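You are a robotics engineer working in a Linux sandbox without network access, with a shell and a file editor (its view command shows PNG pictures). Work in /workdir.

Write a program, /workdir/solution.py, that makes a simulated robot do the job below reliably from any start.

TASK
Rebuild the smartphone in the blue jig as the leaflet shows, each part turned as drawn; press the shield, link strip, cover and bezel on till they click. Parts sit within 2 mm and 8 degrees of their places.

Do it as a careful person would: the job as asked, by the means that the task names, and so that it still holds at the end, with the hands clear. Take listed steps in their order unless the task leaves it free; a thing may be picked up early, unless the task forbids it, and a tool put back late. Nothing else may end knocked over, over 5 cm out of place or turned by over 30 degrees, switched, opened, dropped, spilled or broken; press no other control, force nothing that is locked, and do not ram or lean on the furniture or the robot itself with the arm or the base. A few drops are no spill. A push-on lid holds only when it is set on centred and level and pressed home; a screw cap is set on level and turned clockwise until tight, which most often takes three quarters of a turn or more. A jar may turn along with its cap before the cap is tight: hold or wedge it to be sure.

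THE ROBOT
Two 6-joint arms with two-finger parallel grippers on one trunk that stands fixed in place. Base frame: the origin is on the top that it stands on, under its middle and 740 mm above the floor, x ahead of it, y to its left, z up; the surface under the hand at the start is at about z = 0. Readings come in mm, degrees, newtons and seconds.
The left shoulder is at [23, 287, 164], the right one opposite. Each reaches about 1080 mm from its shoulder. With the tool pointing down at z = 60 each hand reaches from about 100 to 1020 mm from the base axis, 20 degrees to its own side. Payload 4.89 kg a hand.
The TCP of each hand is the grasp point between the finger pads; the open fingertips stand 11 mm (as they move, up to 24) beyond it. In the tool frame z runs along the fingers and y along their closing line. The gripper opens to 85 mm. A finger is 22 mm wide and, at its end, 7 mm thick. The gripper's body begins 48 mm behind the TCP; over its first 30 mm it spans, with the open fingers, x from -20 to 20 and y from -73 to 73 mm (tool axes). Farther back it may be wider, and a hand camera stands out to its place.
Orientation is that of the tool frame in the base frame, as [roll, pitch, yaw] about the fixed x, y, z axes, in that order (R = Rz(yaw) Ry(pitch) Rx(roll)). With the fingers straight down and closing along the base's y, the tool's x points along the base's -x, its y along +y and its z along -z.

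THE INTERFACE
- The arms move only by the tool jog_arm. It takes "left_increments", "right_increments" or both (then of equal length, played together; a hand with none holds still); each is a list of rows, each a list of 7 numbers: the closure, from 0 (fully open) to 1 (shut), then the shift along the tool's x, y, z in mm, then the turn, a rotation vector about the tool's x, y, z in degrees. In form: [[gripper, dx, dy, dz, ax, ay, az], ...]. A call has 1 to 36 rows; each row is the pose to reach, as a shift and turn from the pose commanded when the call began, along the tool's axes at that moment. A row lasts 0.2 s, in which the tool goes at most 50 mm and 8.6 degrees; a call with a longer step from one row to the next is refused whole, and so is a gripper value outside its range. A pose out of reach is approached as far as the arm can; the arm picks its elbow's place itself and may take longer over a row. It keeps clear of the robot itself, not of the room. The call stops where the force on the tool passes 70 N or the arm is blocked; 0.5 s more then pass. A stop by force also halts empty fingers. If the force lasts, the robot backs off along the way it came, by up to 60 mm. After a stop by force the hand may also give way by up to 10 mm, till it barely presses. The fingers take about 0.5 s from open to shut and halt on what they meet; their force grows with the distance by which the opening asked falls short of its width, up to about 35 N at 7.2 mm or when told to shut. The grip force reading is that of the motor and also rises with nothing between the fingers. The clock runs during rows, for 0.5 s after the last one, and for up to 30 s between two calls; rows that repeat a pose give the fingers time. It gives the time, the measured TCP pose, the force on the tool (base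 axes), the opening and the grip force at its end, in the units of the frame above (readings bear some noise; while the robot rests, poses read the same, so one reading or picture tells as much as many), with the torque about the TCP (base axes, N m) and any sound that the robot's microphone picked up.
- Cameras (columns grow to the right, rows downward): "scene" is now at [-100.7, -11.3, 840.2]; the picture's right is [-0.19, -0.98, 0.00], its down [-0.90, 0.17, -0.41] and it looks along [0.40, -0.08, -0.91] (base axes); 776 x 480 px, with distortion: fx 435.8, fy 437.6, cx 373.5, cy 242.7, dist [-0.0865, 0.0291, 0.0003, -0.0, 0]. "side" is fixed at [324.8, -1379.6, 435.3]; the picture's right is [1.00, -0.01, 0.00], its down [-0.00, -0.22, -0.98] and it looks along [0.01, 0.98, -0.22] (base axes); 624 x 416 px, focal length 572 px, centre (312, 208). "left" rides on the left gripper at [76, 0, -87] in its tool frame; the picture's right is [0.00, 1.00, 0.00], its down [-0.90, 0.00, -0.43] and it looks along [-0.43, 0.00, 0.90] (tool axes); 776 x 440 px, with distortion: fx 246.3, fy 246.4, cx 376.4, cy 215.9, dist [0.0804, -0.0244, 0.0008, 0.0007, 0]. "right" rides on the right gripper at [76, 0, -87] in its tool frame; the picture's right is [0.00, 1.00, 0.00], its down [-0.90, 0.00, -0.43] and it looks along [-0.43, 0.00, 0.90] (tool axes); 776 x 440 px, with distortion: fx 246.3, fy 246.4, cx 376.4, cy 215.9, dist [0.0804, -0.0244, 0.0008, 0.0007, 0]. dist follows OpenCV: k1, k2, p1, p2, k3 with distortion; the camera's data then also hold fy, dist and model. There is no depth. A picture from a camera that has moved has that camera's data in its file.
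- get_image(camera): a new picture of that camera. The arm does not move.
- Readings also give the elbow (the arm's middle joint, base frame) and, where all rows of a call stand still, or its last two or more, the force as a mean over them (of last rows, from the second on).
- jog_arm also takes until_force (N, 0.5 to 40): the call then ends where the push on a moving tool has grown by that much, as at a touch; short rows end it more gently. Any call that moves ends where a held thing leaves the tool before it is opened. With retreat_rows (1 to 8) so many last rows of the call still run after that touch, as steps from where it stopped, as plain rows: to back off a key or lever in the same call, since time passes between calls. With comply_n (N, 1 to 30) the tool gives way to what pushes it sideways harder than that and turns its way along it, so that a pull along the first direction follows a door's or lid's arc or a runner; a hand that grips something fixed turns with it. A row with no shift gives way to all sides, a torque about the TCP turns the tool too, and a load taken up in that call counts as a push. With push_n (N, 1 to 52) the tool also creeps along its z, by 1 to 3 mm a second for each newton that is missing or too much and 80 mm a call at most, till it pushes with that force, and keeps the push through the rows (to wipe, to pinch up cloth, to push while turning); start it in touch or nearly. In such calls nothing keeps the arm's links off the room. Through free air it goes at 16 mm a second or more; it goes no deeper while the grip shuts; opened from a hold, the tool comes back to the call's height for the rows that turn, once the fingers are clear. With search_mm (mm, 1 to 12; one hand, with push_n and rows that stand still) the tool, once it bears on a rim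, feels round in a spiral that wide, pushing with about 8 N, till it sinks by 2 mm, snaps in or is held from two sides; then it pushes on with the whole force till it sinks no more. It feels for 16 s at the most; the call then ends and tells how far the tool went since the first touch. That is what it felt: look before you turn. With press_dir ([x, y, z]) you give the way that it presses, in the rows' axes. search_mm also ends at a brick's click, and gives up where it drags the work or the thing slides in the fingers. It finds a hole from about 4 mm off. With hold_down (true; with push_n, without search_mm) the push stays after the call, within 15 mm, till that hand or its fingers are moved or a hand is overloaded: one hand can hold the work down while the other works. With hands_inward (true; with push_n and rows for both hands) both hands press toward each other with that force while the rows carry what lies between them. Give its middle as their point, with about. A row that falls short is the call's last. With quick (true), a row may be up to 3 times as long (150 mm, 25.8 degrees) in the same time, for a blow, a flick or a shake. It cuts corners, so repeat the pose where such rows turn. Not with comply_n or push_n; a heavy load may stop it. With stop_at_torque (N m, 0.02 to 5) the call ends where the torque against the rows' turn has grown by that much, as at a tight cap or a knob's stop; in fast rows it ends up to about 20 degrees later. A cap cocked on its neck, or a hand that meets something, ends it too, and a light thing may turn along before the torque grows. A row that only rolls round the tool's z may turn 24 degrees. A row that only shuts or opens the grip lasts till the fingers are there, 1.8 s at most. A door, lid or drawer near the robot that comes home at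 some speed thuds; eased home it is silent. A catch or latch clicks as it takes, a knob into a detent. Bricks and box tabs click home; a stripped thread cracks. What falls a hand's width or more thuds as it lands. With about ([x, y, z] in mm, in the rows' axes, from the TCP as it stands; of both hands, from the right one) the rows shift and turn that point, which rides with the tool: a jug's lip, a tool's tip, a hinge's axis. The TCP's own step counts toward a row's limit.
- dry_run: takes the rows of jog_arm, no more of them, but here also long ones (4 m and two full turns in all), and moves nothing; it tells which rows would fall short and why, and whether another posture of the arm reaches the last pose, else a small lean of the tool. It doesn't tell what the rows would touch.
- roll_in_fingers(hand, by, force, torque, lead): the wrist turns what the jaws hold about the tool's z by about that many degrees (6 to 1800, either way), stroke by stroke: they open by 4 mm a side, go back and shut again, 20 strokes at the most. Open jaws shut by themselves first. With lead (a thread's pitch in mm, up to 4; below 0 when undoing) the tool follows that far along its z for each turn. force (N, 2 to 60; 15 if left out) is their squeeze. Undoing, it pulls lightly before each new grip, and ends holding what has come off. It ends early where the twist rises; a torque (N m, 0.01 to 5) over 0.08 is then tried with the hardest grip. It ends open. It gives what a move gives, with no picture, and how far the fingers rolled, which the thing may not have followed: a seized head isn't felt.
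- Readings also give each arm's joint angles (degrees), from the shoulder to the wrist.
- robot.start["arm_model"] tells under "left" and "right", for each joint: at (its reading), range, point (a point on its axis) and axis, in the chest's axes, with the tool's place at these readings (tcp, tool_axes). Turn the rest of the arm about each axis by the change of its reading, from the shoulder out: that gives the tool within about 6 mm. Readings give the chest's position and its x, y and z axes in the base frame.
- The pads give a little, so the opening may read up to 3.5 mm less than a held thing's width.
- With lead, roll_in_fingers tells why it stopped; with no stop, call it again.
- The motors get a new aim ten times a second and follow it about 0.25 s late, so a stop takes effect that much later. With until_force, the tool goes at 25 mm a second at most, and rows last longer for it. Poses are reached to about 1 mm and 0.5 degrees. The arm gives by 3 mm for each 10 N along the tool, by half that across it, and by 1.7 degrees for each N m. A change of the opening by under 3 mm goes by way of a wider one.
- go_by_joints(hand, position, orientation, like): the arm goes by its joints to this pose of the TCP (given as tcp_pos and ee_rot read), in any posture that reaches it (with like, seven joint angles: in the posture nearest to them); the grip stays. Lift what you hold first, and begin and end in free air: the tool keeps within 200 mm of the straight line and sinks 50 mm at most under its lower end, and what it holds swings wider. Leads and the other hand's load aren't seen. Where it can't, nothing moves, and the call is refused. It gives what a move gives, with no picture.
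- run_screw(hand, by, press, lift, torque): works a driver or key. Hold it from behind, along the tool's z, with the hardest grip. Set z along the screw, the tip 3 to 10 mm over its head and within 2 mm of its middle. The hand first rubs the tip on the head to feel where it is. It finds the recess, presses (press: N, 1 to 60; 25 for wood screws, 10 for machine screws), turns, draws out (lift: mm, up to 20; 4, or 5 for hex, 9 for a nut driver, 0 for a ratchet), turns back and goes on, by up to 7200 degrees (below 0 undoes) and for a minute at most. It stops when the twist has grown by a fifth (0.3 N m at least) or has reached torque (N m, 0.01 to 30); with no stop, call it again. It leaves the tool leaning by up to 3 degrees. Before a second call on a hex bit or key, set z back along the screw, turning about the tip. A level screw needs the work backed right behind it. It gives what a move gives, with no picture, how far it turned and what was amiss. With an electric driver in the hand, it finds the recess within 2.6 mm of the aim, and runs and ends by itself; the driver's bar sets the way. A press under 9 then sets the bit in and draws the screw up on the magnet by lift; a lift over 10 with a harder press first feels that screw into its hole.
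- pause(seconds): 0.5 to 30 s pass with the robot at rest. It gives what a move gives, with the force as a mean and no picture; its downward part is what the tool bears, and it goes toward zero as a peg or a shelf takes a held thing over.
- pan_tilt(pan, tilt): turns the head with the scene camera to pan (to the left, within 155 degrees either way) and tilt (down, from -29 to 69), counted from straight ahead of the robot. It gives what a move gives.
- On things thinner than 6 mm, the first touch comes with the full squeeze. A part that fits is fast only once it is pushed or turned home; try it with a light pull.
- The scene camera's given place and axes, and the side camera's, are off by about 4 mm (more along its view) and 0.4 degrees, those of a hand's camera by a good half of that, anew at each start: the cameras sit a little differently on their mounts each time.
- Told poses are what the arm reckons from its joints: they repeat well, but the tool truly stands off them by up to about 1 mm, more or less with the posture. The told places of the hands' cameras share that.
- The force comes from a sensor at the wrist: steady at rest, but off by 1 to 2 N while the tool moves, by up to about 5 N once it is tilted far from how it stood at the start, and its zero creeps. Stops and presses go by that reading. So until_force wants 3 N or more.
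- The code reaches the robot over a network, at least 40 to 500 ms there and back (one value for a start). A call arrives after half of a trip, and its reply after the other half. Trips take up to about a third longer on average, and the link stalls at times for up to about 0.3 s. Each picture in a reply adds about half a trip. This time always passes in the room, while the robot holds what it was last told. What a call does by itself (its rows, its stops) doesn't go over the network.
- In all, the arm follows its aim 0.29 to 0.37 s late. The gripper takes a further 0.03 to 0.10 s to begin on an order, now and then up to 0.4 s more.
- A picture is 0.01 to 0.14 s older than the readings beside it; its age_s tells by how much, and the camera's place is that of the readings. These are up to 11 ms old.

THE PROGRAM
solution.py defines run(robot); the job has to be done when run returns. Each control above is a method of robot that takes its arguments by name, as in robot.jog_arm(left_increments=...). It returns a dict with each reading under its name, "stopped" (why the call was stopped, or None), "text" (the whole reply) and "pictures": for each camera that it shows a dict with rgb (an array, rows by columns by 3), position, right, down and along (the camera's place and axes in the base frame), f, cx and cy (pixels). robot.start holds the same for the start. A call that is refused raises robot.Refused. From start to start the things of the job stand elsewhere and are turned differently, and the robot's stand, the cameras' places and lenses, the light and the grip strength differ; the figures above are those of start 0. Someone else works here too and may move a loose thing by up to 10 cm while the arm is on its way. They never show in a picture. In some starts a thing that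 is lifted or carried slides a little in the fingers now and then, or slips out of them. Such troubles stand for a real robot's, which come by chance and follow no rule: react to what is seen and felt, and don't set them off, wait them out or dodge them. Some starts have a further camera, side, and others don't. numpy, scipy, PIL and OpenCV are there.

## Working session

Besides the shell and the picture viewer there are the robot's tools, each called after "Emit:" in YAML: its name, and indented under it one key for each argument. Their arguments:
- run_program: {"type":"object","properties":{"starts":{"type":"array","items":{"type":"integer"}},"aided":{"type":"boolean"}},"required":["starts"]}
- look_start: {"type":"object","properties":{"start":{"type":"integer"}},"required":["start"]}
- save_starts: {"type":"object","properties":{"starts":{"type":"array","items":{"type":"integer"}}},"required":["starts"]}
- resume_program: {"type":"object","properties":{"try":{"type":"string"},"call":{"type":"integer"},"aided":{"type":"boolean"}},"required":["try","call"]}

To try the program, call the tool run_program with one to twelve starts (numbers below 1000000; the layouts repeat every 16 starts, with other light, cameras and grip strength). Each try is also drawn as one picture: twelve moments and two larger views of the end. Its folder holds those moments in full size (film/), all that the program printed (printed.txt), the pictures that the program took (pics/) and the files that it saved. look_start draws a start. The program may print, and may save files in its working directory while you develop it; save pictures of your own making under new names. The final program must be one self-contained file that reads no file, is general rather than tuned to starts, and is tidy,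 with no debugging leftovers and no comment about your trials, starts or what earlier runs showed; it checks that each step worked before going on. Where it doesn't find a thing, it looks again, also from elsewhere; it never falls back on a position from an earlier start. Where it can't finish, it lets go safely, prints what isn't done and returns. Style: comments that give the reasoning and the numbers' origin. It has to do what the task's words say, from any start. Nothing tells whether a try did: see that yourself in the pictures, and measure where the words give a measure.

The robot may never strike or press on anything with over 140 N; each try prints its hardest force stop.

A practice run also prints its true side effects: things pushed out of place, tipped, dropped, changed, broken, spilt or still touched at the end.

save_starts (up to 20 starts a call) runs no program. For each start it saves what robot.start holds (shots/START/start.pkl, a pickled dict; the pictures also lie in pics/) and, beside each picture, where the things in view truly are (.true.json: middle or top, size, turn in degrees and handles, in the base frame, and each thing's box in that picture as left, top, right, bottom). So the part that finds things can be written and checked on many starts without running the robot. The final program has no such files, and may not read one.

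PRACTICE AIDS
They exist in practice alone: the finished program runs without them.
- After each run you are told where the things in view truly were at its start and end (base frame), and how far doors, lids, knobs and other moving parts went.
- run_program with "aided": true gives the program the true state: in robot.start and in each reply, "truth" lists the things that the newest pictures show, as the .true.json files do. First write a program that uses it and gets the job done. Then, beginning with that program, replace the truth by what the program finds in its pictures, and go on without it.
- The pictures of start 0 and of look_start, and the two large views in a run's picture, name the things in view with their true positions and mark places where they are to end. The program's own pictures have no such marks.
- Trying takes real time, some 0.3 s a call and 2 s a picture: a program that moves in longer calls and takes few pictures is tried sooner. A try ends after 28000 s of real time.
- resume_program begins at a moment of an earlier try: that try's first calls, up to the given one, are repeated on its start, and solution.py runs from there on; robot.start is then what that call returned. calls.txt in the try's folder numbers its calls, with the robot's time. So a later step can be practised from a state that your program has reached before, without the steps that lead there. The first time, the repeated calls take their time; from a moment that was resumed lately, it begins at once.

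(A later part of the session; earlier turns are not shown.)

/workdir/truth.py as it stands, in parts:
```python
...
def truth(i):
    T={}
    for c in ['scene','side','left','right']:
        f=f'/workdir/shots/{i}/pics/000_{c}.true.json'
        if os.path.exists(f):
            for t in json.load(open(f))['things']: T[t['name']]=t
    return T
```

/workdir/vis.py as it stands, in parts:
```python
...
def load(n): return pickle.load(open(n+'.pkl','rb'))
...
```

```bash
cd /workdir && cat src/h_job.py src/z_lib.py src/z_dev.py dev.py
```

```text
class Job:
    def __init__(self, robot):
        self.robot = robot
        self.left, self.right = Hand(robot, "left"), Hand(robot, "right")
        self.hand, self.fitted, self.seen = None, [], []

    def use(self, hand):
        """One arm works at a time; the other waits folded back, out of its way."""
        if self.hand not in (None, hand):
            self.hand.park()
        self.hand = hand
        return hand

    def find_jig(self):
        for pan, tilt in ((-10, 62), (15, 55), (-35, 55)):
            self.robot.pan_tilt(pan=pan, tilt=tilt)
            picture = self.robot.get_image(camera="scene")["pictures"]["scene"]
            plan = Plan([View(picture, np.eye(4), told_pose(picture))], (400, 0), 23, (700, 1200), 2)
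            likeness, F = plan.matches(JIG, WOOD, detail=28)[0]
            note("scene", likeness, six(F))
            if likeness > 0.5:
                return F
        raise Trouble("the blue jig is not to be seen")

    def prepare(self):
        for hand in (self.left, self.right):
            hand.settle(hand.T)
            hand.park()
        F = self.find_jig()
        for hand in (self.right, self.left):
            self.use(hand).calibrate(F)
        self.survey([-20])

    def survey(self, rows):
        """Map the table on both sides of the jig from above."""
        hand, views = self.use(self.left), []
        x, y = hand.frame[:2, 3]
        hand.set_opening(85)
        for k, dx in enumerate(rows):
            for dy in np.arange(300, -381, -85)[::(-1) ** k]:
                T = down(x + dx, y + dy, 120, -90)
                if hand.reaches(T, 120):
                    hand.go(T, 120)
                    views.append(hand.look())
        self.plan = Plan(views, (x - 30, y - 30), 17, (440, 840), 1.2)
        self.first = not self.seen

    def guesses(self, part):
        found = [G for likeness, G in self.plan.matches(part.faces, MAT, part.period, 8)]
        if self.first:
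            found = [G for G in found if (np.abs(apply(inv(self.left.frame), G[:3, 3])[:2]) > (48, 80)).any()
                     and all(norm(G[:2, 3] - H[:2, 3]) > p.radius for p, H in self.seen if p is not part)]
        return [at_height(G, self.left.frame[2, 3] + POST) for G in found[:3]]

    def upright(self, part, G):
        """The parts on a mat lie turned alike, so a neighbour tells which way up a symmetric part is."""
        beside = min((H for _, H in self.seen), key=lambda H: norm(H[:2, 3] - G[:2, 3]), default=self.left.frame)
        return part.turned_near(G, yaw_of(beside))

    def locate(self, part):
        rivals = [p for p in PARTS if p not in self.fitted]
        for rows in (None, [-20], [-110, 40]):
            if rows:
                self.survey(rows)
            for G in self.guesses(part):
                G = self.upright(part, G)
                note("guess", part.name, six(G)[[0, 1, 5]])
                for hand in (self.hand, self.right if self.hand is self.left else self.left):
                    top = self.use(hand).top_view(part, G)
                    if top is not None:
                        try:
                            G = hand.measure(part, G, top, rivals)
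                            self.seen.append((part, G))
                            return G
                        except NotThere as trouble:
                            note(" NOT THERE", trouble)
                            break
        raise Trouble("it is nowhere to be seen")

    def install(self, part):
        for _ in range(4):
            try:
                G = self.locate(part)
                held = self.hand.pick(part, G)
                if part is TRAY:
                    self.hand.slide_in(held)
                else:
                    self.hand.place(part, held)
                    self.hand.seat(part, self.fitted)
                self.fitted.append(part)
                return
            except Trouble as trouble:
                print(f"{part.name}: {trouble}")
                note("TROUBLE", trouble)
                self.hand.let_go()
        raise Trouble("it could not be fitted")


def run(robot):
    job = Job(robot)
    try:
        job.prepare()
        for part in PARTS:
            mark(job, part)
            job.install(part)
        print("The phone is rebuilt.")
    except (Trouble, robot.Refused) as trouble:
        print(f"Stopped: {trouble}. Not fitted:", ", ".join(p.name for p in PARTS if p not in job.fitted))
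    if job.hand:
        job.hand.let_go()
        job.hand.park()


import pickle, sys, time
np.set_printoptions(suppress=True, linewidth=200, precision=2)
VIEWS, NOW, LAST, SPOIL = [], {"t": 0, "part": "start", "n": 0}, {}, {}
TRUE = {"flash": "flash module", "battery": "flat battery", "SIM tray": "sim tray"}
def six(T): return np.r_[T[:3, 3], turn_of(T)]
def note(*a):
    with open("log.txt", "a") as f: print(f"{NOW['t']:.0f}", *[round(float(x), 2) if isinstance(x, float) else x for x in a], file=f)
def things(reply):
    tr = reply.get("truth", [])
    return {t["name"]: t for t in (tr.get("things", []) if isinstance(tr, dict) else tr)}
def watch(arm, reply):
    NOW["t"] = reply.get("t", 0)
    s = reply.get("stopped")
    if s and "as much as was asked" not in s: note("   STOPPED", s, arm.T[:3, 3], arm.width)
def keep(view, reply):
    view.truth = things(reply); NOW["n"] += 1; VIEWS[:] = [view]
    for k, t in view.truth.items():
        o = LAST.get(k)
        if o and k != TRUE.get(NOW["part"], NOW["part"]) and (norm(np.subtract(o["centre"], t["centre"])) > 2.5 or abs(o["tilt"] - t["tilt"]) > 2): note("   MOVED", k, o["centre"], o["yaw"], "->", t["centre"], t["yaw"], t["tilt"])
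        LAST[k] = t
    LAST.pop(TRUE.get(NOW["part"], NOW["part"]), None)
    d = dict(view.__dict__); d["rgb"] = cv2.imencode(".png", view.rgb)[1]
    pickle.dump(d, open(f"{NOW['n']:03d}_{NOW['part'].replace(' ', '_')}_{sys._getframe(2).f_code.co_name}.pkl", "wb"))
def true(v, part):
    t = v.truth.get(TRUE.get(part.name, part.name))
    return t and (t["centre"], t["yaw"], "tilt", t["tilt"])
def mark(job, part):
    NOW["part"] = part.name; note("=====", part.name, "cpu", time.process_time())
def spoil(hand, part, T):
    if part.name in SPOIL:
        d = SPOIL.pop(part.name); note("   SPOIL", d)
        return shifted(T, hand.frame[:3, :3] @ d)
    return T


def resumed(robot, m, f, side="left"):
    L = Hand.__new__(Hand); L.robot, L.side, L.heard, L.source = robot, side, [], None
    L.axis = np.array([60., 420. if side == "left" else -420.])
    L.read(robot.start); L.aim = L.T.copy(); L.set_opening(L.width)
    L.mount, L.frame = pose(m[:3], m[3:]), pose(f[:3], f[3:])
    return L
def run(robot):
    L = resumed(robot, [76.609, -0.087, -88.375, -20.219, -20.055, 88.449], [277.098, -29.607, 22.9, 0.0, 0.0, -89.906])
    G = flat(173.68, -161.55, 13.4, -77.31)
    print(six(inv(G @ STRIP.grasp()) @ L.T), L.width, L.force)
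    T = L.aim.copy()
    for dz, dy in ((-4, 0), (-4, 1), (-3, -1), (-3, 0), (-2, 1), (-2, 0), (-2, -1), (-1, 0), (-1, 1), (-1, -1)):
        for w in (7, 5.5):
            L.play([raised(T, dz) @ pose((0, dy, 0))] * 3)
            L.open_to(w); a = L.width, L.reply["left_gripper_force"], true(L.look(), STRIP)
            print(dz, dy, w, six(inv(G @ STRIP.grasp()) @ L.T)[:3], L.force, a)
            L.open_to(14)
import pickle, glob, time
for f in sorted(glob.glob('/workdir/src/[a-y]_*.py')): exec(compile(open(f).read(), f, 'exec'))
from vis import save, load, gam, grid
def sheet(patches, k=4, n=5):
    out=[]
    for p in patches:
        a=np.zeros((p.shape[0]*p.shape[1],3)); b=a.copy(); a[p.edge]=p.rgb; b[p.edge]=p.drawn
        out.append(np.vstack([a.reshape(p.shape)[::-1,::-1],b.reshape(p.shape)[::-1,::-1]]))
    return tile([cv2.resize(o,None,fx=k,fy=k,interpolation=cv2.INTER_NEAREST) for o in out],n)
def tile(ims,n):
    rows=[]
    for i in range(0,len(ims),n):
        r=ims[i:i+n]; h=max(a.shape[0] for a in r)
        rows.append(np.hstack([np.pad(a,((0,h-a.shape[0]+4),(0,4),(0,0))) for a in r]))
    w=max(a.shape[1] for a in rows)
    return np.vstack([np.pad(a,((0,0),(0,w-a.shape[1]),(0,0))) for a in rows])
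np.set_printoptions(suppress=True, linewidth=200, precision=2)
def fingers(T,w):
    out=[]
    for s in (1,-1):
        c=np.array([[x,s*(w/2+y),tip(w)-z] for x in (-12,12) for y,z in ((-0.5,-0.5),(8,-0.5),(-0.5,45),(22,45))])
        out.append(apply(T,c))
        out.append(apply(T,[[x,s*y,z] for x in (-20,20) for y,z in ((w/2-6,-22),(w/2+22,-22),(10,-70),(75,-70))]))
    out.append(apply(T,[[x,y,z] for x in (-38,38) for y in (-40,40) for z in (-70,-50)]))
    return out
def lv(f):
    v=View.__new__(View); v.__dict__=pickle.load(open(f,'rb'))
    if v.rgb.ndim<3: v.rgb=cv2.imdecode(v.rgb,1)
    return v
def crop(v,X,w,h,k):
    c=v.pixel(np.array([X],float))[0]
    im=cv2.getRectSubPix(v.rgb,(w,h),tuple(map(float,c)))[::-1,::-1]
    return cv2.resize(im,None,fx=k,fy=k,interpolation=cv2.INTER_CUBIC)
def label(im,t):
    im=np.ascontiguousarray(im); cv2.putText(im,t,(3,14),0,0.5,(255,255,0),1); return im
def six(T): return np.r_[T[:3, 3], turn_of(T)]
NOM=pose((76,0,-87)); NOM[:3,:3]=Rotation.from_matrix(np.array([[0,1,0],[-0.902,0,-0.431],[-0.431,0,0.902]]).T).as_matrix()
def note(*a): print(*a)
def refine2(views, faces, G, spread, **k):
    x, P = fit(views, lambda x: (faces, [inv(v.T) @ G @ pose(x[:3], x[3:]) for v in views]), spread, **k)
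    return G @ pose(x[:3], x[3:]), P
def overlay(v,faces,G,X,w,h,k):
    c=v.pixel(np.array([X],float))[0]
    im=np.ascontiguousarray(gam(cv2.resize(cv2.getRectSubPix(v.rgb,(w,h),tuple(map(float,c))),None,fx=k,fy=k,interpolation=cv2.INTER_CUBIC),0.6))
    for f in faces:
        p=((v.pixel(apply(G,f[0]))-c+[(w-1)/2,(h-1)/2]+0.5)*k-0.5).astype(np.float32)
        cv2.polylines(im,[(cv2.convexHull(p)*16).astype(int)],True,(255,0,0),1,cv2.LINE_AA,4)
    return im[::-1,::-1]
def _plan(self, T, w, h, step):
    nx, ny = round(w / step), round(h / step)
    a, b = np.meshgrid((np.arange(nx) - (nx - 1) / 2) * step, ((ny - 1) / 2 - np.arange(ny)) * step)
    uv = self.pixel(apply(T, np.stack([a, b, 0 * a], -1))).astype(np.float32)
    return cv2.remap(self.rgb, uv[..., 0], uv[..., 1], cv2.INTER_LINEAR)
View.plan=_plan
```

```bash
cd /workdir && ls runs | tail -12 && ls runs/024_start121 | head -30 && cat vis.py truth.py t38.py && nproc && free -g
```

```text
023_start113
023_start114
023_start115
023_start116
023_start119
024_start121
024_start122
024_start123
024_start130
025_start130
026_start130
027_start130
001_start_calibrate.pkl
002_start_calibrate.pkl
003_start_calibrate.pkl
004_start_calibrate.pkl
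005_start_calibrate.pkl
006_start_calibrate.pkl
007_start_calibrate.pkl
008_start_calibrate.pkl
009_start_calibrate.pkl
010_start_calibrate.pkl
011_start_calibrate.pkl
012_start_calibrate.pkl
013_start_calibrate.pkl
014_start_calibrate.pkl
015_start_calibrate.pkl
016_start_calibrate.pkl
017_start_survey.pkl
018_start_survey.pkl
019_start_survey.pkl
020_start_survey.pkl
021_start_survey.pkl
022_start_survey.pkl
023_start_survey.pkl
024_start_survey.pkl
025_start_survey.pkl
026_charging_board_measure.pkl
027_charging_board_measure.pkl
028_charging_board_measure.pkl
029_charging_board_measure.pkl
030_charging_board_slip.pkl
import numpy as np, cv2, pickle
def project(P, X):
    X = np.asarray(X, float) - np.asarray(P['position'])
    z = X @ np.asarray(P['along']); x = X @ np.asarray(P['right']) / z; y = X @ np.asarray(P['down']) / z
    k1, k2, p1, p2, k3 = P.get('dist', [0]*5)
    r2 = x*x + y*y; s = 1 + r2*(k1 + r2*(k2 + r2*k3))
    u = x*s + 2*p1*x*y + p2*(r2 + 2*x*x); v = y*s + p1*(r2 + 2*y*y) + 2*p2*x*y
    u = P['f']*u + P['cx']; v = P.get('fy', P['f'])*v + P['cy']
    bad = (z <= 1) | (r2 > 3.2)
    return np.stack([np.where(bad, -1e4, u), np.where(bad, -1e4, v)], -1)
def ray(P, uv):
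    K = np.array([[P['f'],0,P['cx']],[0,P.get('fy',P['f']),P['cy']],[0,0,1.]])
    n = cv2.undistortPointsIter(np.asarray(uv,float).reshape(-1,1,2), K, np.asarray(P.get('dist',[0]*5),float), None, None, (3,50,1e-9)).reshape(-1,2)
    return n[:,:1]*np.asarray(P['right']) + n[:,1:]*np.asarray(P['down']) + np.asarray(P['along'])
def hit(P, uv, z):
    d = ray(P, uv); o = np.asarray(P['position'])
    return o + d*((z-o[2])/d[:,2:3])
def plane(P, o, ex, ey, w, h, res, interp=cv2.INTER_CUBIC):
    "picture with ex to the right and ey up, centred on o"
    nx, ny = int(round(w/res)), int(round(h/res))
    a = (np.arange(nx)-(nx-1)/2)*res; b = -(np.arange(ny)-(ny-1)/2)*res
    X = np.asarray(o,float) + a[None,:,None]*np.asarray(ex) + b[:,None,None]*np.asarray(ey)
    uv = project(P, X).astype(np.float32)
    return cv2.remap(P['rgb'], uv[...,0], uv[...,1], interp)
def ortho(P, x, y, z, yaw, w, h, res):
    c, s = np.cos(np.radians(yaw)), np.sin(np.radians(yaw))
    return plane(P, [x,y,z], [c,s,0], [-s,c,0], w, h, res)
def load(n): return pickle.load(open(n+'.pkl','rb'))
def save(n, im): cv2.imwrite(n, im[...,::-1] if im.ndim==3 else im)
def grid(im, res, step=10, x0=0, y0=0, col=(255,255,0)):
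    im=np.ascontiguousarray(im).copy(); h,w=im.shape[:2]
    for a in range(-200,201,step):
        x=int(round((w-1)/2+(a-x0)/res)); y=int(round((h-1)/2-(a-y0)/res))
        if 0<=x<w: cv2.line(im,(x,0),(x,10),col,1); cv2.putText(im,str(a),(x-10,22),0,0.4,col,1)
        if 0<=y<h: cv2.line(im,(0,y),(10,y),col,1); cv2.putText(im,str(a),(12,y+4),0,0.4,col,1)
    return im
def gam(a,g=0.7): return (255*(np.clip(a,0,255)/255.)**g).astype(np.uint8)
import json, numpy as np, os
def truth(i):
    T={}
    for c in ['scene','side','left','right']:
        f=f'/workdir/shots/{i}/pics/000_{c}.true.json'
        if os.path.exists(f):
            for t in json.load(open(f))['things']: T[t['name']]=t
    return T
from t30 import *
S=set()
for f in glob.glob('runs/024_start121/*.pkl')[::3]:
    t=lv(f).truth.get('parts rest')
    if t: S.add(str((t['centre'],t['size'],t['yaw'])))
print(S)
def one(r):
    fr=D[r]['fr']; t=time.time()
    P=Plan([mk(v) for v in D[r]['V']],(fr[0]-30,fr[1]-30),5,(500,900),3); t=time.time()
    m=P.matches(prints(0,MAT,190,250),WOOD,180,3,detail=60,rim=4)
    im=np.ascontiguousarray(P.rgb.astype(np.uint8))
    for l,G in m[:2]:
        c=(apply(G,prints(0,MAT,190,250)[0][0])[:,:2]-P.corner)/3
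        cv2.polylines(im,[np.round(c[:,::-1]).astype(int)],True,(255,0,0),1)
    return im[::-1,::-1],[(round(l,2),six(G)[[0,1,5]].round()) for l,G in m],time.time()-t
if __name__=='__main__':
    R=Pool(2).map(one,RUNS)
    for r in R: print(r[1],round(r[2],1))
    save('tmp/a.png',tile([r[0] for r in R],5))
2
               total        used        free      shared  buff/cache   available
Mem:               3           0           3           0           0           3
Swap:              0           0           0
```

View /workdir/start0/pics/000_scene.png

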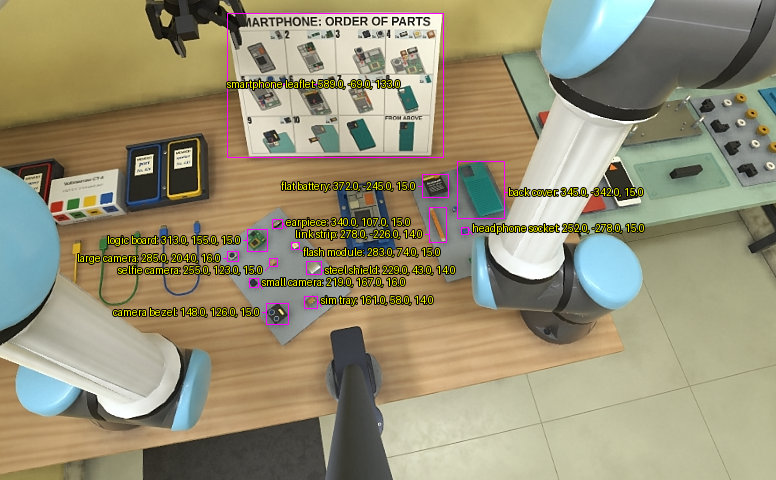

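```bash
cd /workdir && head -c 9000 runs/024_start121/log.txt; echo ......; grep -n -E "STOPPED|TROUBLE|HEARD|MOVED|NOT THERE|=====" runs/024_start122/log.txt | cut -c1-200 | head -60
```

```text
23 scene 0.83 [268.1 -27.8  23.    0.    0.  -88.3]
38 jig 0.78 [276.7  -33.66  23.    -0.    -0.   -91.58]
69 scatter 0.23
69 mount [76.97, 1.723, -83.267, -20.236, -19.982, 88.306] frame [276.968, -30.118, 23.0, -0.0, -0.0, -90.025]
99 jig 0.78 [272.57 -29.53  23.    -0.    -0.   -91.58]
129 scatter 0.21
129 mount [73.68, 0.513, -84.682, -20.132, -20.178, 87.93] frame [276.4, -29.888, 22.9, -0.0, -0.0, -90.006]
158 ===== charging board cpu 17.24
158 guess charging board [  99.02 -246.65  -42.35]
166    STOPPED stopped in row 20 (left hand): the force on the tool passed its limit at 71 N (the readings are from after the stop); the commanded pose is now the measured one [647.7 -59.8 272.6] 78.0
166 TROUBLE the left hand did not get to [-304.  630.  430.]: stopped in row 20 (left hand): the force on the tool passed its limit at 71 N (the readings are from after the stop); the commanded pose is now the measured one
170 guess charging board [  99.02 -246.65  -42.35]
176  spot 0.49 [  98.89 -247.89   17.2   -44.08]
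176  NOT THERE it is not to be seen there
176 guess charging board [236.02 170.64   0.  ]
181  spot 0.4 [234.78 171.61  17.2    0.  ]
181  NOT THERE it is not to be seen there
181 guess charging board [  72.25 -174.21 -105.88]
186  spot 0.72 [  69.91 -174.35   17.2  -102.86]
190  spot 0.69 [  69.78 -173.38   17.2  -102.86]
190 charging board at [  69.79 -174.03   13.53 -103.89] rough 11.29 0.31 ([71.0, -174.0, 15.0], -104.0, 'tilt', 0)
195  grip 12.5 [-0.2 -0.1  0. ] off [-0.51 -0.93  0.44]
198  in hand [ 0.11 -1.75] [-0.05 -0.14] 12.5 ([221.0, -36.0, 36.0], -89.0, 'tilt', 3) [220.5  -35.82  32.4  -89.9 ]
208  release at [ 0.3   0.97  5.84 -4.2  -1.51  0.15] [-0.4  0.   0.2]
216  lies [ 0.07  1.17  0.62 10.73 -0.3   0.84] rise [-0.69  1.54 -0.43  1.81] ([221.0, -36.0, 26.0], -89.0, 'tilt', 9)
227  NUDGED [11.25 -0.    0.  ] [-0.21 -2.45 -0.  ] from [ 18.   -55.45   4.19] to [ 18.1  -57.56   2.98] [2.2 0.2 7.2]
234  frame moved [ 0.27 -0.51 -0.01]
234  lies [ 0.35 -0.52 -0.13  2.29 -0.2   0.26] rise [-0.45  0.03 -0.3   0.18] ([219.0, -37.0, 25.0], -90.0, 'tilt', 0)
234 ===== logic board cpu 24.25
234 guess logic board [388.49 118.14 -86.4 ]
240  spot 0.84 [389.84 117.73  17.2  -90.  ]
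242  spot 0.75 [389.43 119.08  17.2  -80.  ]
242 logic board at [389.32 118.34  13.91 -87.16] rough 10.29 0.46 ([390.0, 119.0, 15.0], -87.0, 'tilt', 0)
247  grip 35.5 [-0.1  0.3  0. ] off [-0.47  0.43 -0.01]
250  in hand [ 0.3  -0.44] [0.   0.02] 35.5 ([308.0, -40.0, 34.0], -90.0, 'tilt', 1) [307.73 -39.91  31.99 -89.8 ]
251  release at [-0.01 -0.12  3.69  0.1  -0.1   0.22] [-0.4 -0.2  0. ]
260  lies [-0.15  0.53  0.34  0.65  0.27  0.54] rise [0.21 0.62 0.05 0.46] ([309.0, -40.0, 25.0], -90.0, 'tilt', 0)
260 ===== small camera cpu 25.72
260 guess small camera [314.4  175.31 -90.  ]
265  spot 0.82 [314.61 176.22  19.1    0.  ]
269  spot 0.73 [313.42 176.43  19.1   80.  ]
269 small camera at [314.34 176.29  13.75 -91.66] rough 11.17 0.02 ([315.0, 176.0, 16.0], -91.0, 'tilt', 0)
274  grip 13.2 [-0.5 -0.3 -0.1] off [-0.19 -0.22  0.05]
277  in hand [ 0.05 -0.8 ] [0.3  0.01] 13.2 ([315.0, -10.0, 35.0], -89.0, 'tilt', 1) [314.81 -10.5   32.6  -90.1 ]
281  release at [ 0.08 -0.06  3.56  0.8  -0.7   0.01] [-0.3 -0.2 -0.2]
288  lies [-0.09 -0.42  0.36  1.52  1.23 -1.67] rise [0.33 0.67 0.04 0.38] ([316.0, -11.0, 26.0], -91.0, 'tilt', 0)
288 ===== large camera cpu 26.62
288 guess large camera [391.2  174.11 -90.  ]
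293  spot 0.83 [389.62 174.75  19.1    0.  ]
297  spot 0.8 [389.51 174.64  19.1   10.  ]
297 large camera at [390.08 174.54  13.61 -86.63] rough 13.25 0.12 ([391.0, 175.0, 16.0], -87.0, 'tilt', 0)
302  grip 15.1 [-0.5  0.   0.5] off [ 0.06 -0.04  0.27]
305  in hand [ 0.1  -0.86] [0.01 0.65] 15.1 ([332.0, -10.0, 34.0], -90.0, 'tilt', 1) [331.22 -10.49  31.6  -89.8 ]
309  release at [-0.03  0.06  2.71  0.4  -1.6  -0.09] [-0.4 -0.4  0.2]
316  lies [-0.41 -0.11  0.55  1.47 -0.02 -0.63] rise [0.36 0.74 0.36 0.74] ([332.0, -11.0, 26.0], -90.0, 'tilt', 0)
316 ===== earpiece cpu 27.52
316 guess earpiece [387.6   62.51 -90.  ]
322  spot 0.86 [388.08  62.29  17.8   90.  ]
324  spot 0.83 [387.85  62.76  17.8   90.  ]
324 earpiece at [387.78  62.48  13.59 -90.15] rough 12.41 0.23 ([388.0, 63.0, 15.0], -90.0, 'tilt', 0)
329  grip 10.1 [-0.2 -0.2  0.1] off [-0.17  0.32  0.11]
331  in hand [ 0.21 -0.68] [-0.01  0.01] 10.1 ([335.0, -45.0, 34.0], -89.0, 'tilt', 2) [333.96 -45.12  31.8  -89.9 ]
333  release at [-0.01  0.07  3.35 -0.1   0.1   0.12] [-0.3  0.1  0. ]
342  lies [-0.31  0.35  0.    1.84 -0.06  0.96] rise [-0.17  0.14 -0.14  0.17] ([335.0, -45.0, 25.0], -89.0, 'tilt', 0)
342 ===== selfie camera cpu 28.99
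342 guess selfie camera [322.8  120.11 -90.  ]
346  spot 0.89 [323.02 119.63  17.5    0.  ]
348  spot 0.78 [323.24 119.86  17.5    0.  ]
348 selfie camera at [323.11 120.03  13.77 -86.49] rough 12.96 0.23 ([324.0, 120.0, 15.0], -86.0, 'tilt', 0)
354  grip 10.8 [-0.2 -0.2  0.4] off [-0.2  -0.19  0.22]
356  in hand [ 0.28 -1.81] [ 0.01 -0.04] 10.8 ([334.0, -26.0, 34.0], -90.0, 'tilt', 1) [333.1 -26.   31.4 -90. ]
359  release at [-0.02 -0.06  2.91 -0.5   0.1   0.02] [0.1 0.  0.4]
368  lies [-0.02 -0.26  0.17  1.94  0.43  0.75] rise [ 0.02  0.4  -0.06  0.32] ([334.0, -26.0, 25.0], -89.0, 'tilt', 0)
368 ===== flash cpu 29.77
368 guess flash [321.6   63.71 -90.  ]
373  spot 0.93 [321.82  63.93  17.65   0.  ]
375  spot 0.92 [322.04  64.16  17.65   0.  ]
375 flash at [322.03  63.94  13.37 -95.01] rough 12.95 0.22 ([322.0, 64.0, 15.0], -95.0, 'tilt', 0)
380  grip 11.3 [-0.1  0.2  0.4] off [ 0.13 -0.2   0.12]
382  in hand [-0.35 -1.77] [0.28 0.09] 11.3 ([321.0, -26.0, 34.0], -89.0, 'tilt', 3) [319.71 -25.76  32.09 -90.1 ]
386  release at [ 0.11 -0.19  3.28  1.5  -0.5  -0.07] [ 0.1 -0.1  0.3]
395  lies [ 0.45 -0.06  0.29  1.21  0.74 -0.08] rise [0.25 0.48 0.11 0.34] ([321.0, -26.0, 25.0], -90.0, 'tilt', 0)
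395 ===== headphone socket cpu 30.57
395 guess headphone socket [ 135.6  -185.89 -100.  ]
399  spot 0.9 [ 136.71 -185.48   17.9  -108.  ]
401  spot 0.87 [ 137.12 -185.06   17.9  -108.  ]
401 headphone socket at [ 136.78 -185.53   13.74 -107.9 ] rough 13.9 0.53 ([138.0, -186.0, 15.0], -108.0, 'tilt', 0)
406  grip 11.3 [-0.2 -0.3  0.4] off [-0.35 -0.36 -0.18]
409  in hand [ 0.07 -1.06] [0.05 0.03] 11.3 ([221.0, -9.0, 34.0], -90.0, 'tilt', 0) [219.5   -8.61  31.7  -90.  ]
414  release at [-0.1  -0.03  3.15 -0.3  -0.8   0.02] [-0.3 -0.2  0.2]
421  lies [-0.3   0.02  0.21 -0.95  0.19  0.78] rise [0.33 0.13 0.3  0.09] ([220.0, -9.0, 25.0], -89.0, 'tilt', 0)
421 ===== vibration motor cpu 32.4
421 guess vibration motor [ 188.4  -199.09 -108.  ]
424  spot 0.86 [ 188.76 -199.42   17.55    0.  ]
426  spot 0.78 [ 189.13 -199.06   17.55    0.  ]
426 vibration motor at [ 189.23 -199.17   13.25 -108.  ] rough 13.88 0.46 ([190.0, -199.0, 15.0], -106.0, 'tilt', 0)
430  grip 11.3 [ 0.5 -0.1  0. ] off [-0.25 -0.39 -0.38]
433  in hand [ 0.35 -1.27] [-0.08  0.12] 11.3 ([234.0, -9.0, 35.0], -88.0, 'tilt', 4) [233.25  -8.62  32.1  -90.1 ]
438  release at [ 0.09 -0.05  3.36  0.7   1.1  -0.17] [-0.5 -0.2  0.1]
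445  lies [ 0.03  0.13 -0.22  3.65  0.36  1.14] rise [-0.54  0.15 -0.6   0.09] ([234.0, -9.0, 25.0], -87.0, 'tilt', 0)
445 ===== loudspeaker cpu 32.87
445 guess loudspeaker [  91.43 -247.81 -101.25]
449  spot 0.89 [  91.79 -248.37   18.     81.82]
453    MOVED parts rest [302.0, 120.0, 7.0] -91.0 -> [162.0, -214.0, 8.0] -105.0 0
453  spot 0.85 [  92.16 -248.01   18.     81.82]
453 loudspeaker at [  91.83 -248.03   13.4  -101.61] rough 12.54 0.24 ([93.0, -248.0, 15.0], -102.0, 'tilt', 0)
458  grip 11.5 [ 0.4 -0.1  0.3] off [-0.14 -0.35 -0.47]
462  in hand [ 0.1  -0.17] [0.09 0.04] 11.5 ([234.0, -31.0, 34.0], -90.0, 'tilt', 1) [232.9 -31.   32.2 -90.1]
465  release at [-0.07 -0.03  3.35  1.1   0.4  -0.08] [-0.3  0.  -0.3]
474  lies [-0.22 -0.15 -0.18  0.66  0.06  0.34] rise [-0.23 -0.1  -0.26 -0.13] ([234.0, -31.0, 25.0], -90.0, 'tilt', 0)
474 ===== battery cpu 34.77
474 guess battery [ 259.49 -195.93 -100.8 ]
477  spot 0.82 [ 259.91 -195.51   17.9  -100.  ]
479  spot 0.72 [ 260.33 -195.09   17.9  -100.  ]
479 battery at [ 260.58 -195.04   13.8  -100.91] rough 14.21 0.49 ([262.0, -195.0, 15.0], -101.0, 'tilt', 0)
484  grip 42.7 [-0.2 -0.2  0.6] off [-0.26 -0.52  0.18]
487  in hand [ 0.1  -0.72] [0.02 0.09] 42.7 ([265.0, -25.0, 33.0], -90.0, 'tilt', 2) [264.7  -24.62  31.1  -90.3 ]
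490  release at [-0.02  0.1   2.9  -0.8   0.8   0.21] [-0.2 -0.4 -0.1]
497  lies [-0.22  0.02 -0.29  0.24  0.28  0.19] rise [-0.28 -0.08 -0.49 -0.29] ([265.0, -25.0, 25.0], -90.0, 'tilt', 0)
497 ===== steel shield cpu 36.12
497 guess steel shield [258.2   66.04 -96.92]
501  spot 0.7 [258.96  64.81  15.75  90.  ]
503  spot 0.73 [259.72  64.58  15.75  90.  ]
503 steel shield at [260.02  65.16  13.18 -91.01] rough 14.99 0.24 ([261.0, 65.0, 14.0], -91.0, 'tilt', 0)
508  grip 22.1 [-0.5 -0.2  0.1] off [-0.28 -0.01  0.19]
511  in hand [ 0.04 -0.67] [0.01 0.1 ] 22.1 ([301.0, -34.0, 34.0], -90.0, 'tilt', 1) [......
8:187 ===== charging board cpu 16.72
17:224 ===== logic board cpu 20.55
27:260 ===== small camera cpu 22.17
36:290 ===== large camera cpu 23.09
45:326 ===== earpiece cpu 24.05
54:363 ===== selfie camera cpu 25.45
63:397 ===== flash cpu 26.19
72:430 ===== headphone socket cpu 27.0
81:464 ===== vibration motor cpu 28.92
90:499 ===== loudspeaker cpu 29.42
99:536 ===== battery cpu 31.24
105:557    STOPPED stopped in row 8 (left hand): the held thing left the tool; the commanded pose is now the measured one [344.2 -71.4  58. ] 40.5
106:557 TROUBLE the left hand did not get to [315. -24.  54.]: stopped in row 8 (left hand): the held thing left the tool; the commanded pose is now the measured one
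109:570  NOT THERE it is not to be seen there
112:578  NOT THERE what lies there looks more like the camera bezel
116:637  NOT THERE what lies there looks more like the camera bezel
121:726  NOT THERE what lies there looks more like the camera bezel
125:741  NOT THERE it is not to be seen there
127:748 TROUBLE the left hand did not get to [-304.  630.  430.]: None
131:762  NOT THERE what lies there looks more like the camera bezel
135:778  NOT THERE it is not to be seen there
137:784 TROUBLE the left hand did not get to [-304.  630.  430.]: None
141:798  NOT THERE what lies there looks more like the camera bezel
145:814  NOT THERE it is not to be seen there
147:821 TROUBLE the left hand did not get to [-304.  630.  430.]: None
```

```bash
cd /workdir && ls runs/024_start122 | grep -v pkl; ls runs/024_start122/film | head -20; grep -n -E "STOPPED|TROUBLE|HEARD|MOVED|NOT THERE|=====" runs/024_start123/log.txt | cut -c1-200 | head -50; cat t30.py; du -sh runs; df -h /workdir | tail -1
```

```text
calls.txt
film
film.png
log.txt
pics
printed.txt
solution.py
00_0s.png
01_37s.png
02_93s.png
03_121s.png
04_154s.png
05_197s.png
06_276s.png
07_341s.png
08_420s.png
09_522s.png
10_719s.png
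11_834s.png
9:158 ===== charging board cpu 16.72
18:186 ===== logic board cpu 20.71
27:221 ===== small camera cpu 22.2
33:238    STOPPED stopped in row 11 (left hand): the held thing left the tool; the commanded pose is now the measured one [316.5  -9.9  57.4] 10.8
34:238 TROUBLE the left hand did not get to [317. -11.  56.]: stopped in row 11 (left hand): the held thing left the tool; the commanded pose is now the measured one
37:248  NOT THERE it is not to be seen there
40:269    STOPPED stopped in row 9 (right hand): the force on the tool passed its limit at 87 N (the readings are from after the stop); the commanded pose is now the measured one [ 629.6 -646.5  217.3
41:269 TROUBLE the right hand did not get to [466. 207.  71.]: stopped in row 9 (right hand): the force on the tool passed its limit at 87 N (the readings are from after the stop); the commanded pose 
43:276    STOPPED stopped in row 3 (right hand): the force on the tool passed its limit at 79 N (the readings are from after the stop); the commanded pose is now the measured one [ 631.9 -618.6  221. 
44:276 TROUBLE the right hand did not get to [278. 298.  71.]: stopped in row 3 (right hand): the force on the tool passed its limit at 79 N (the readings are from after the stop); the commanded pose 
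46:282    STOPPED stopped in row 4 (right hand): the force on the tool passed its limit at 78 N (the readings are from after the stop); the commanded pose is now the measured one [ 633.9 -588.6  224.2
47:282 TROUBLE the right hand did not get to [278. 298.  71.]: stopped in row 4 (right hand): the force on the tool passed its limit at 78 N (the readings are from after the stop); the commanded pose 
from t28 import *
from multiprocessing import Pool
cv2.setNumThreads(1)
D=pickle.load(open('tmp/det.pkl','rb'))
def mk(d): v=View.__new__(View); v.__dict__=d; return v
def one(r):
    t=time.time(); fr=D[r]['fr']
    P=Plan([mk(v) for v in D[r]['V']],(fr[0]-30,fr[1]-30),17,(440,840),1.2); out={}
    for p in PARTS:
        if p.name not in D[r]['G']: continue
        G=D[r]['G'][p.name]; m=P.matches(p.faces,MAT,p.period,6)
        ok=[norm(H[:2,3]-G[:2,3])<8 for a,H in m]
        def who(H):
            d={n:norm(x[:2,3]-H[:2,3]) for n,x in D[r]['G'].items()}; n=min(d,key=d.get); return n[:6] if d[n]<15 else str((H[:2,3]-fr).round().astype(int))
        k=ok.index(True) if any(ok) else 9
        j=ok.index(False)
        out[p.name]=(k,m[k][0] if k<9 else 0,m[j][0],who(m[j][1]),abs(wrap(yaw_of(m[k][1])-yaw_of(G),p.period)) if k<9 else 0)
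    return out,time.time()-t
if __name__=='__main__':
    R=Pool(2).map(one,RUNS); print('time',np.mean([r[1] for r in R]))
    for p in PARTS:
        L=[r[0][p.name] for r in R if p.name in r[0]]; w=min(L,key=lambda l:l[1]-l[2])
        print(f'{p.name:17s}',''.join(str(l[0]) for l in L),f'true {min(l[1] for l in L):.2f} {np.median([l[1] for l in L]):.2f} false {np.median([l[2] for l in L]):.2f} {max(l[2] for l in L):.2f} worst {w[1]:.2f} {w[2]:.2f} {w[3]} yaw {max(l[4] for l in L):.0f}')
3.4G	runs
/dev/vda        252G  5.4G   76G   7% /
```

```bash
cd /workdir && rm -rf old/src3 && cp -r src old/src3 && cat t28.py | head -40 && python3 - <<'E'
import pickle
s=pickle.load(open('shots/0/start.pkl','rb'))
print(s['arm_model']['left']['point'][0], s['arm_model']['right']['point'][0], s['arm_model']['left']['range'])
import glob
for i in range(16):
    try:
        s=pickle.load(open(f'shots/{i}/start.pkl','rb')); print(i, s['left_tcp_pos'], s['right_tcp_pos'], s['left_ee_rot'])
    except Exception as e: print(i,e)
E
python3 - <<'E'
from truth import *
import os
os.chdir('/workdir')
for i in range(16):
    T=truth(i); l=[t for n,t in T.items() if 'leaflet' in n]
    print(i,[(t['centre'],t['size'],t.get('yaw'),t.get('tilt')) for t in l], [ (n,t['centre']) for n,t in T.items() if 'jig' in n or 'frame' in n])
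E
```

```text
from t27 import *
RUNS=[f'021_start{s}' for s in (101,102,104,106,107)]+[f'023_start{s}' for s in (108,109,110,111,112,113,114,115,116,119)]
if __name__=='__main__':
  D={}
  for r in RUNS:
    V=[lv(f) for f in sorted(glob.glob(f'runs/{r}/*survey.pkl'))]; tr={}
    for f in glob.glob(f'runs/{r}/*.pkl'): tr.update(lv(f).truth)
    fr=V[0].tool[:2,3]+(20,-330 if r<'022' else -300)
    P=Plan(V,(fr[0]-30,fr[1]-30),17,(480,900),1); G={}; A={}
    for p in PARTS:
        T=tr.get(TRUE.get(p.name,p.name)); f=glob.glob(f"runs/{r}/*{p.name.replace(' ','_')}_a.pkl")
        if T and f:
            A[p.name]=lv(f[0]).__dict__; G[p.name]=refine([lv(f[0])],p.faces,flat(*T['centre'][:2],13.3,T['yaw']),[2,2,0,0,0,2])[0]
    D[r]=dict(P=P.__dict__,G=G,A=A,fr=fr,V=[v.__dict__ for v in V])
  pickle.dump(D,open('tmp/det.pkl','wb'))
  rows=[]
  for p in PARTS:
    row=[]
    for r in RUNS:
        P=D[r]['P']; G=D[r]['G'].get(p.name)
        if G is None: row.append(np.zeros((60,120,3),np.uint8)); continue
        s=max(p.hi[:2].max()*2.5,34)/60
        a,b=np.meshgrid((np.arange(60)-29.5)*s,(29.5-np.arange(60))*s); X=apply(G,np.dstack([a,b,0*a]))
        uv=((X[...,:2]-P['corner'])/P['step']).astype(np.float32)
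        v=View.__new__(View); v.__dict__=D[r]['A'][p.name]
        row.append(np.hstack([cv2.remap(P['rgb'],uv[...,1],uv[...,0],cv2.INTER_LINEAR).astype(np.uint8),v.plan(G@flat(0,0,p.hi[2]-.5),60*s,60*s,s)]))
    rows.append(np.hstack(row))
  save('tmp/a.png',np.vstack(rows))
[60.0, 420.0, 0.0] [60.0, -420.0, 0.0] [[-170.0, 170.0], [-95.0, 112.0], [0.0, 0.0], [2.0, 164.0], [-66.0, 273.0], [-170.0, 170.0], [-175.0, 175.0]]
0 [541.0, 148.3, 312.8] [657.2, -444.3, 276.8] [-180.0, 0.0, -179.9]
1 [520.3, 210.4, 349.8] [509.8, -235.1, 355.2] [-180.0, 0.0, -180.0]
2 [513.0, 226.5, 267.7] [614.3, -236.6, 330.8] [180.0, 0.0, -180.0]
3 [589.6, 185.2, 342.2] [487.9, -277.2, 339.5] [-180.0, 0.0, 180.0]
4 [489.6, 274.1, 253.3] [581.5, -153.3, 280.5] [-180.0, 0.1, -180.0]
5 [531.8, 177.5, 302.3] [518.8, -214.5, 271.4] [180.0, -0.1, 180.0]
6 [546.8, 127.7, 266.9] [490.7, -271.3, 265.1] [-180.0, 0.0, -180.0]
7 [554.7, 81.3, 321.5] [560.6, -407.9, 274.0] [180.0, 0.0, 180.0]
8 [541.0, 304.6, 353.1] [512.5, -229.0, 308.7] [-180.0, 0.1, 180.0]
9 [529.3, 186.5, 283.3] [580.3, -261.6, 290.9] [-179.9, 0.0, -179.9]
10 [508.1, 239.3, 359.0] [515.6, -220.8, 349.8] [179.9, 0.0, 179.9]
11 [483.9, 283.4, 259.2] [462.8, -104.4, 264.9] [180.0, 0.0, -180.0]
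12 [507.9, 238.4, 311.3] [524.2, -199.6, 320.0] [-180.0, 0.0, 180.0]
13 [524.2, 200.3, 277.3] [490.1, -272.6, 342.7] [180.0, 0.0, 180.0]
14 [506.4, 241.8, 327.6] [509.2, -235.6, 279.9] [-180.0, 0.0, 180.0]
15 [514.4, 313.8, 343.5] [527.5, -190.3, 350.5] [180.0, 0.0, -180.0]
0 [([589.0, -69.0, 133.0], [420.0, 193.0, 265.0], -100.0, 0)] []
1 [] []
2 [] []
3 [] []
4 [([530.0, -96.0, 133.0], [420.0, 193.0, 265.0], -88.0, 0)] []
5 [] []
6 [] []
7 [([610.0, -125.0, 133.0], [420.0, 193.0, 265.0], -91.0, 0)] []
8 [([567.0, -29.0, 133.0], [420.0, 193.0, 265.0], -87.0, 0)] []
9 [([565.0, -55.0, 133.0], [420.0, 193.0, 265.0], -92.0, 0)] []
10 [] []
11 [([540.0, 21.0, 133.0], [420.0, 193.0, 265.0], -99.0, 0)] []
12 [([555.0, -56.0, 133.0], [420.0, 193.0, 265.0], -88.0, 0)] []
13 [] []
14 [] []
15 [([561.0, -33.0, 133.0], [420.0, 193.0, 265.0], -91.0, 0)] []
```

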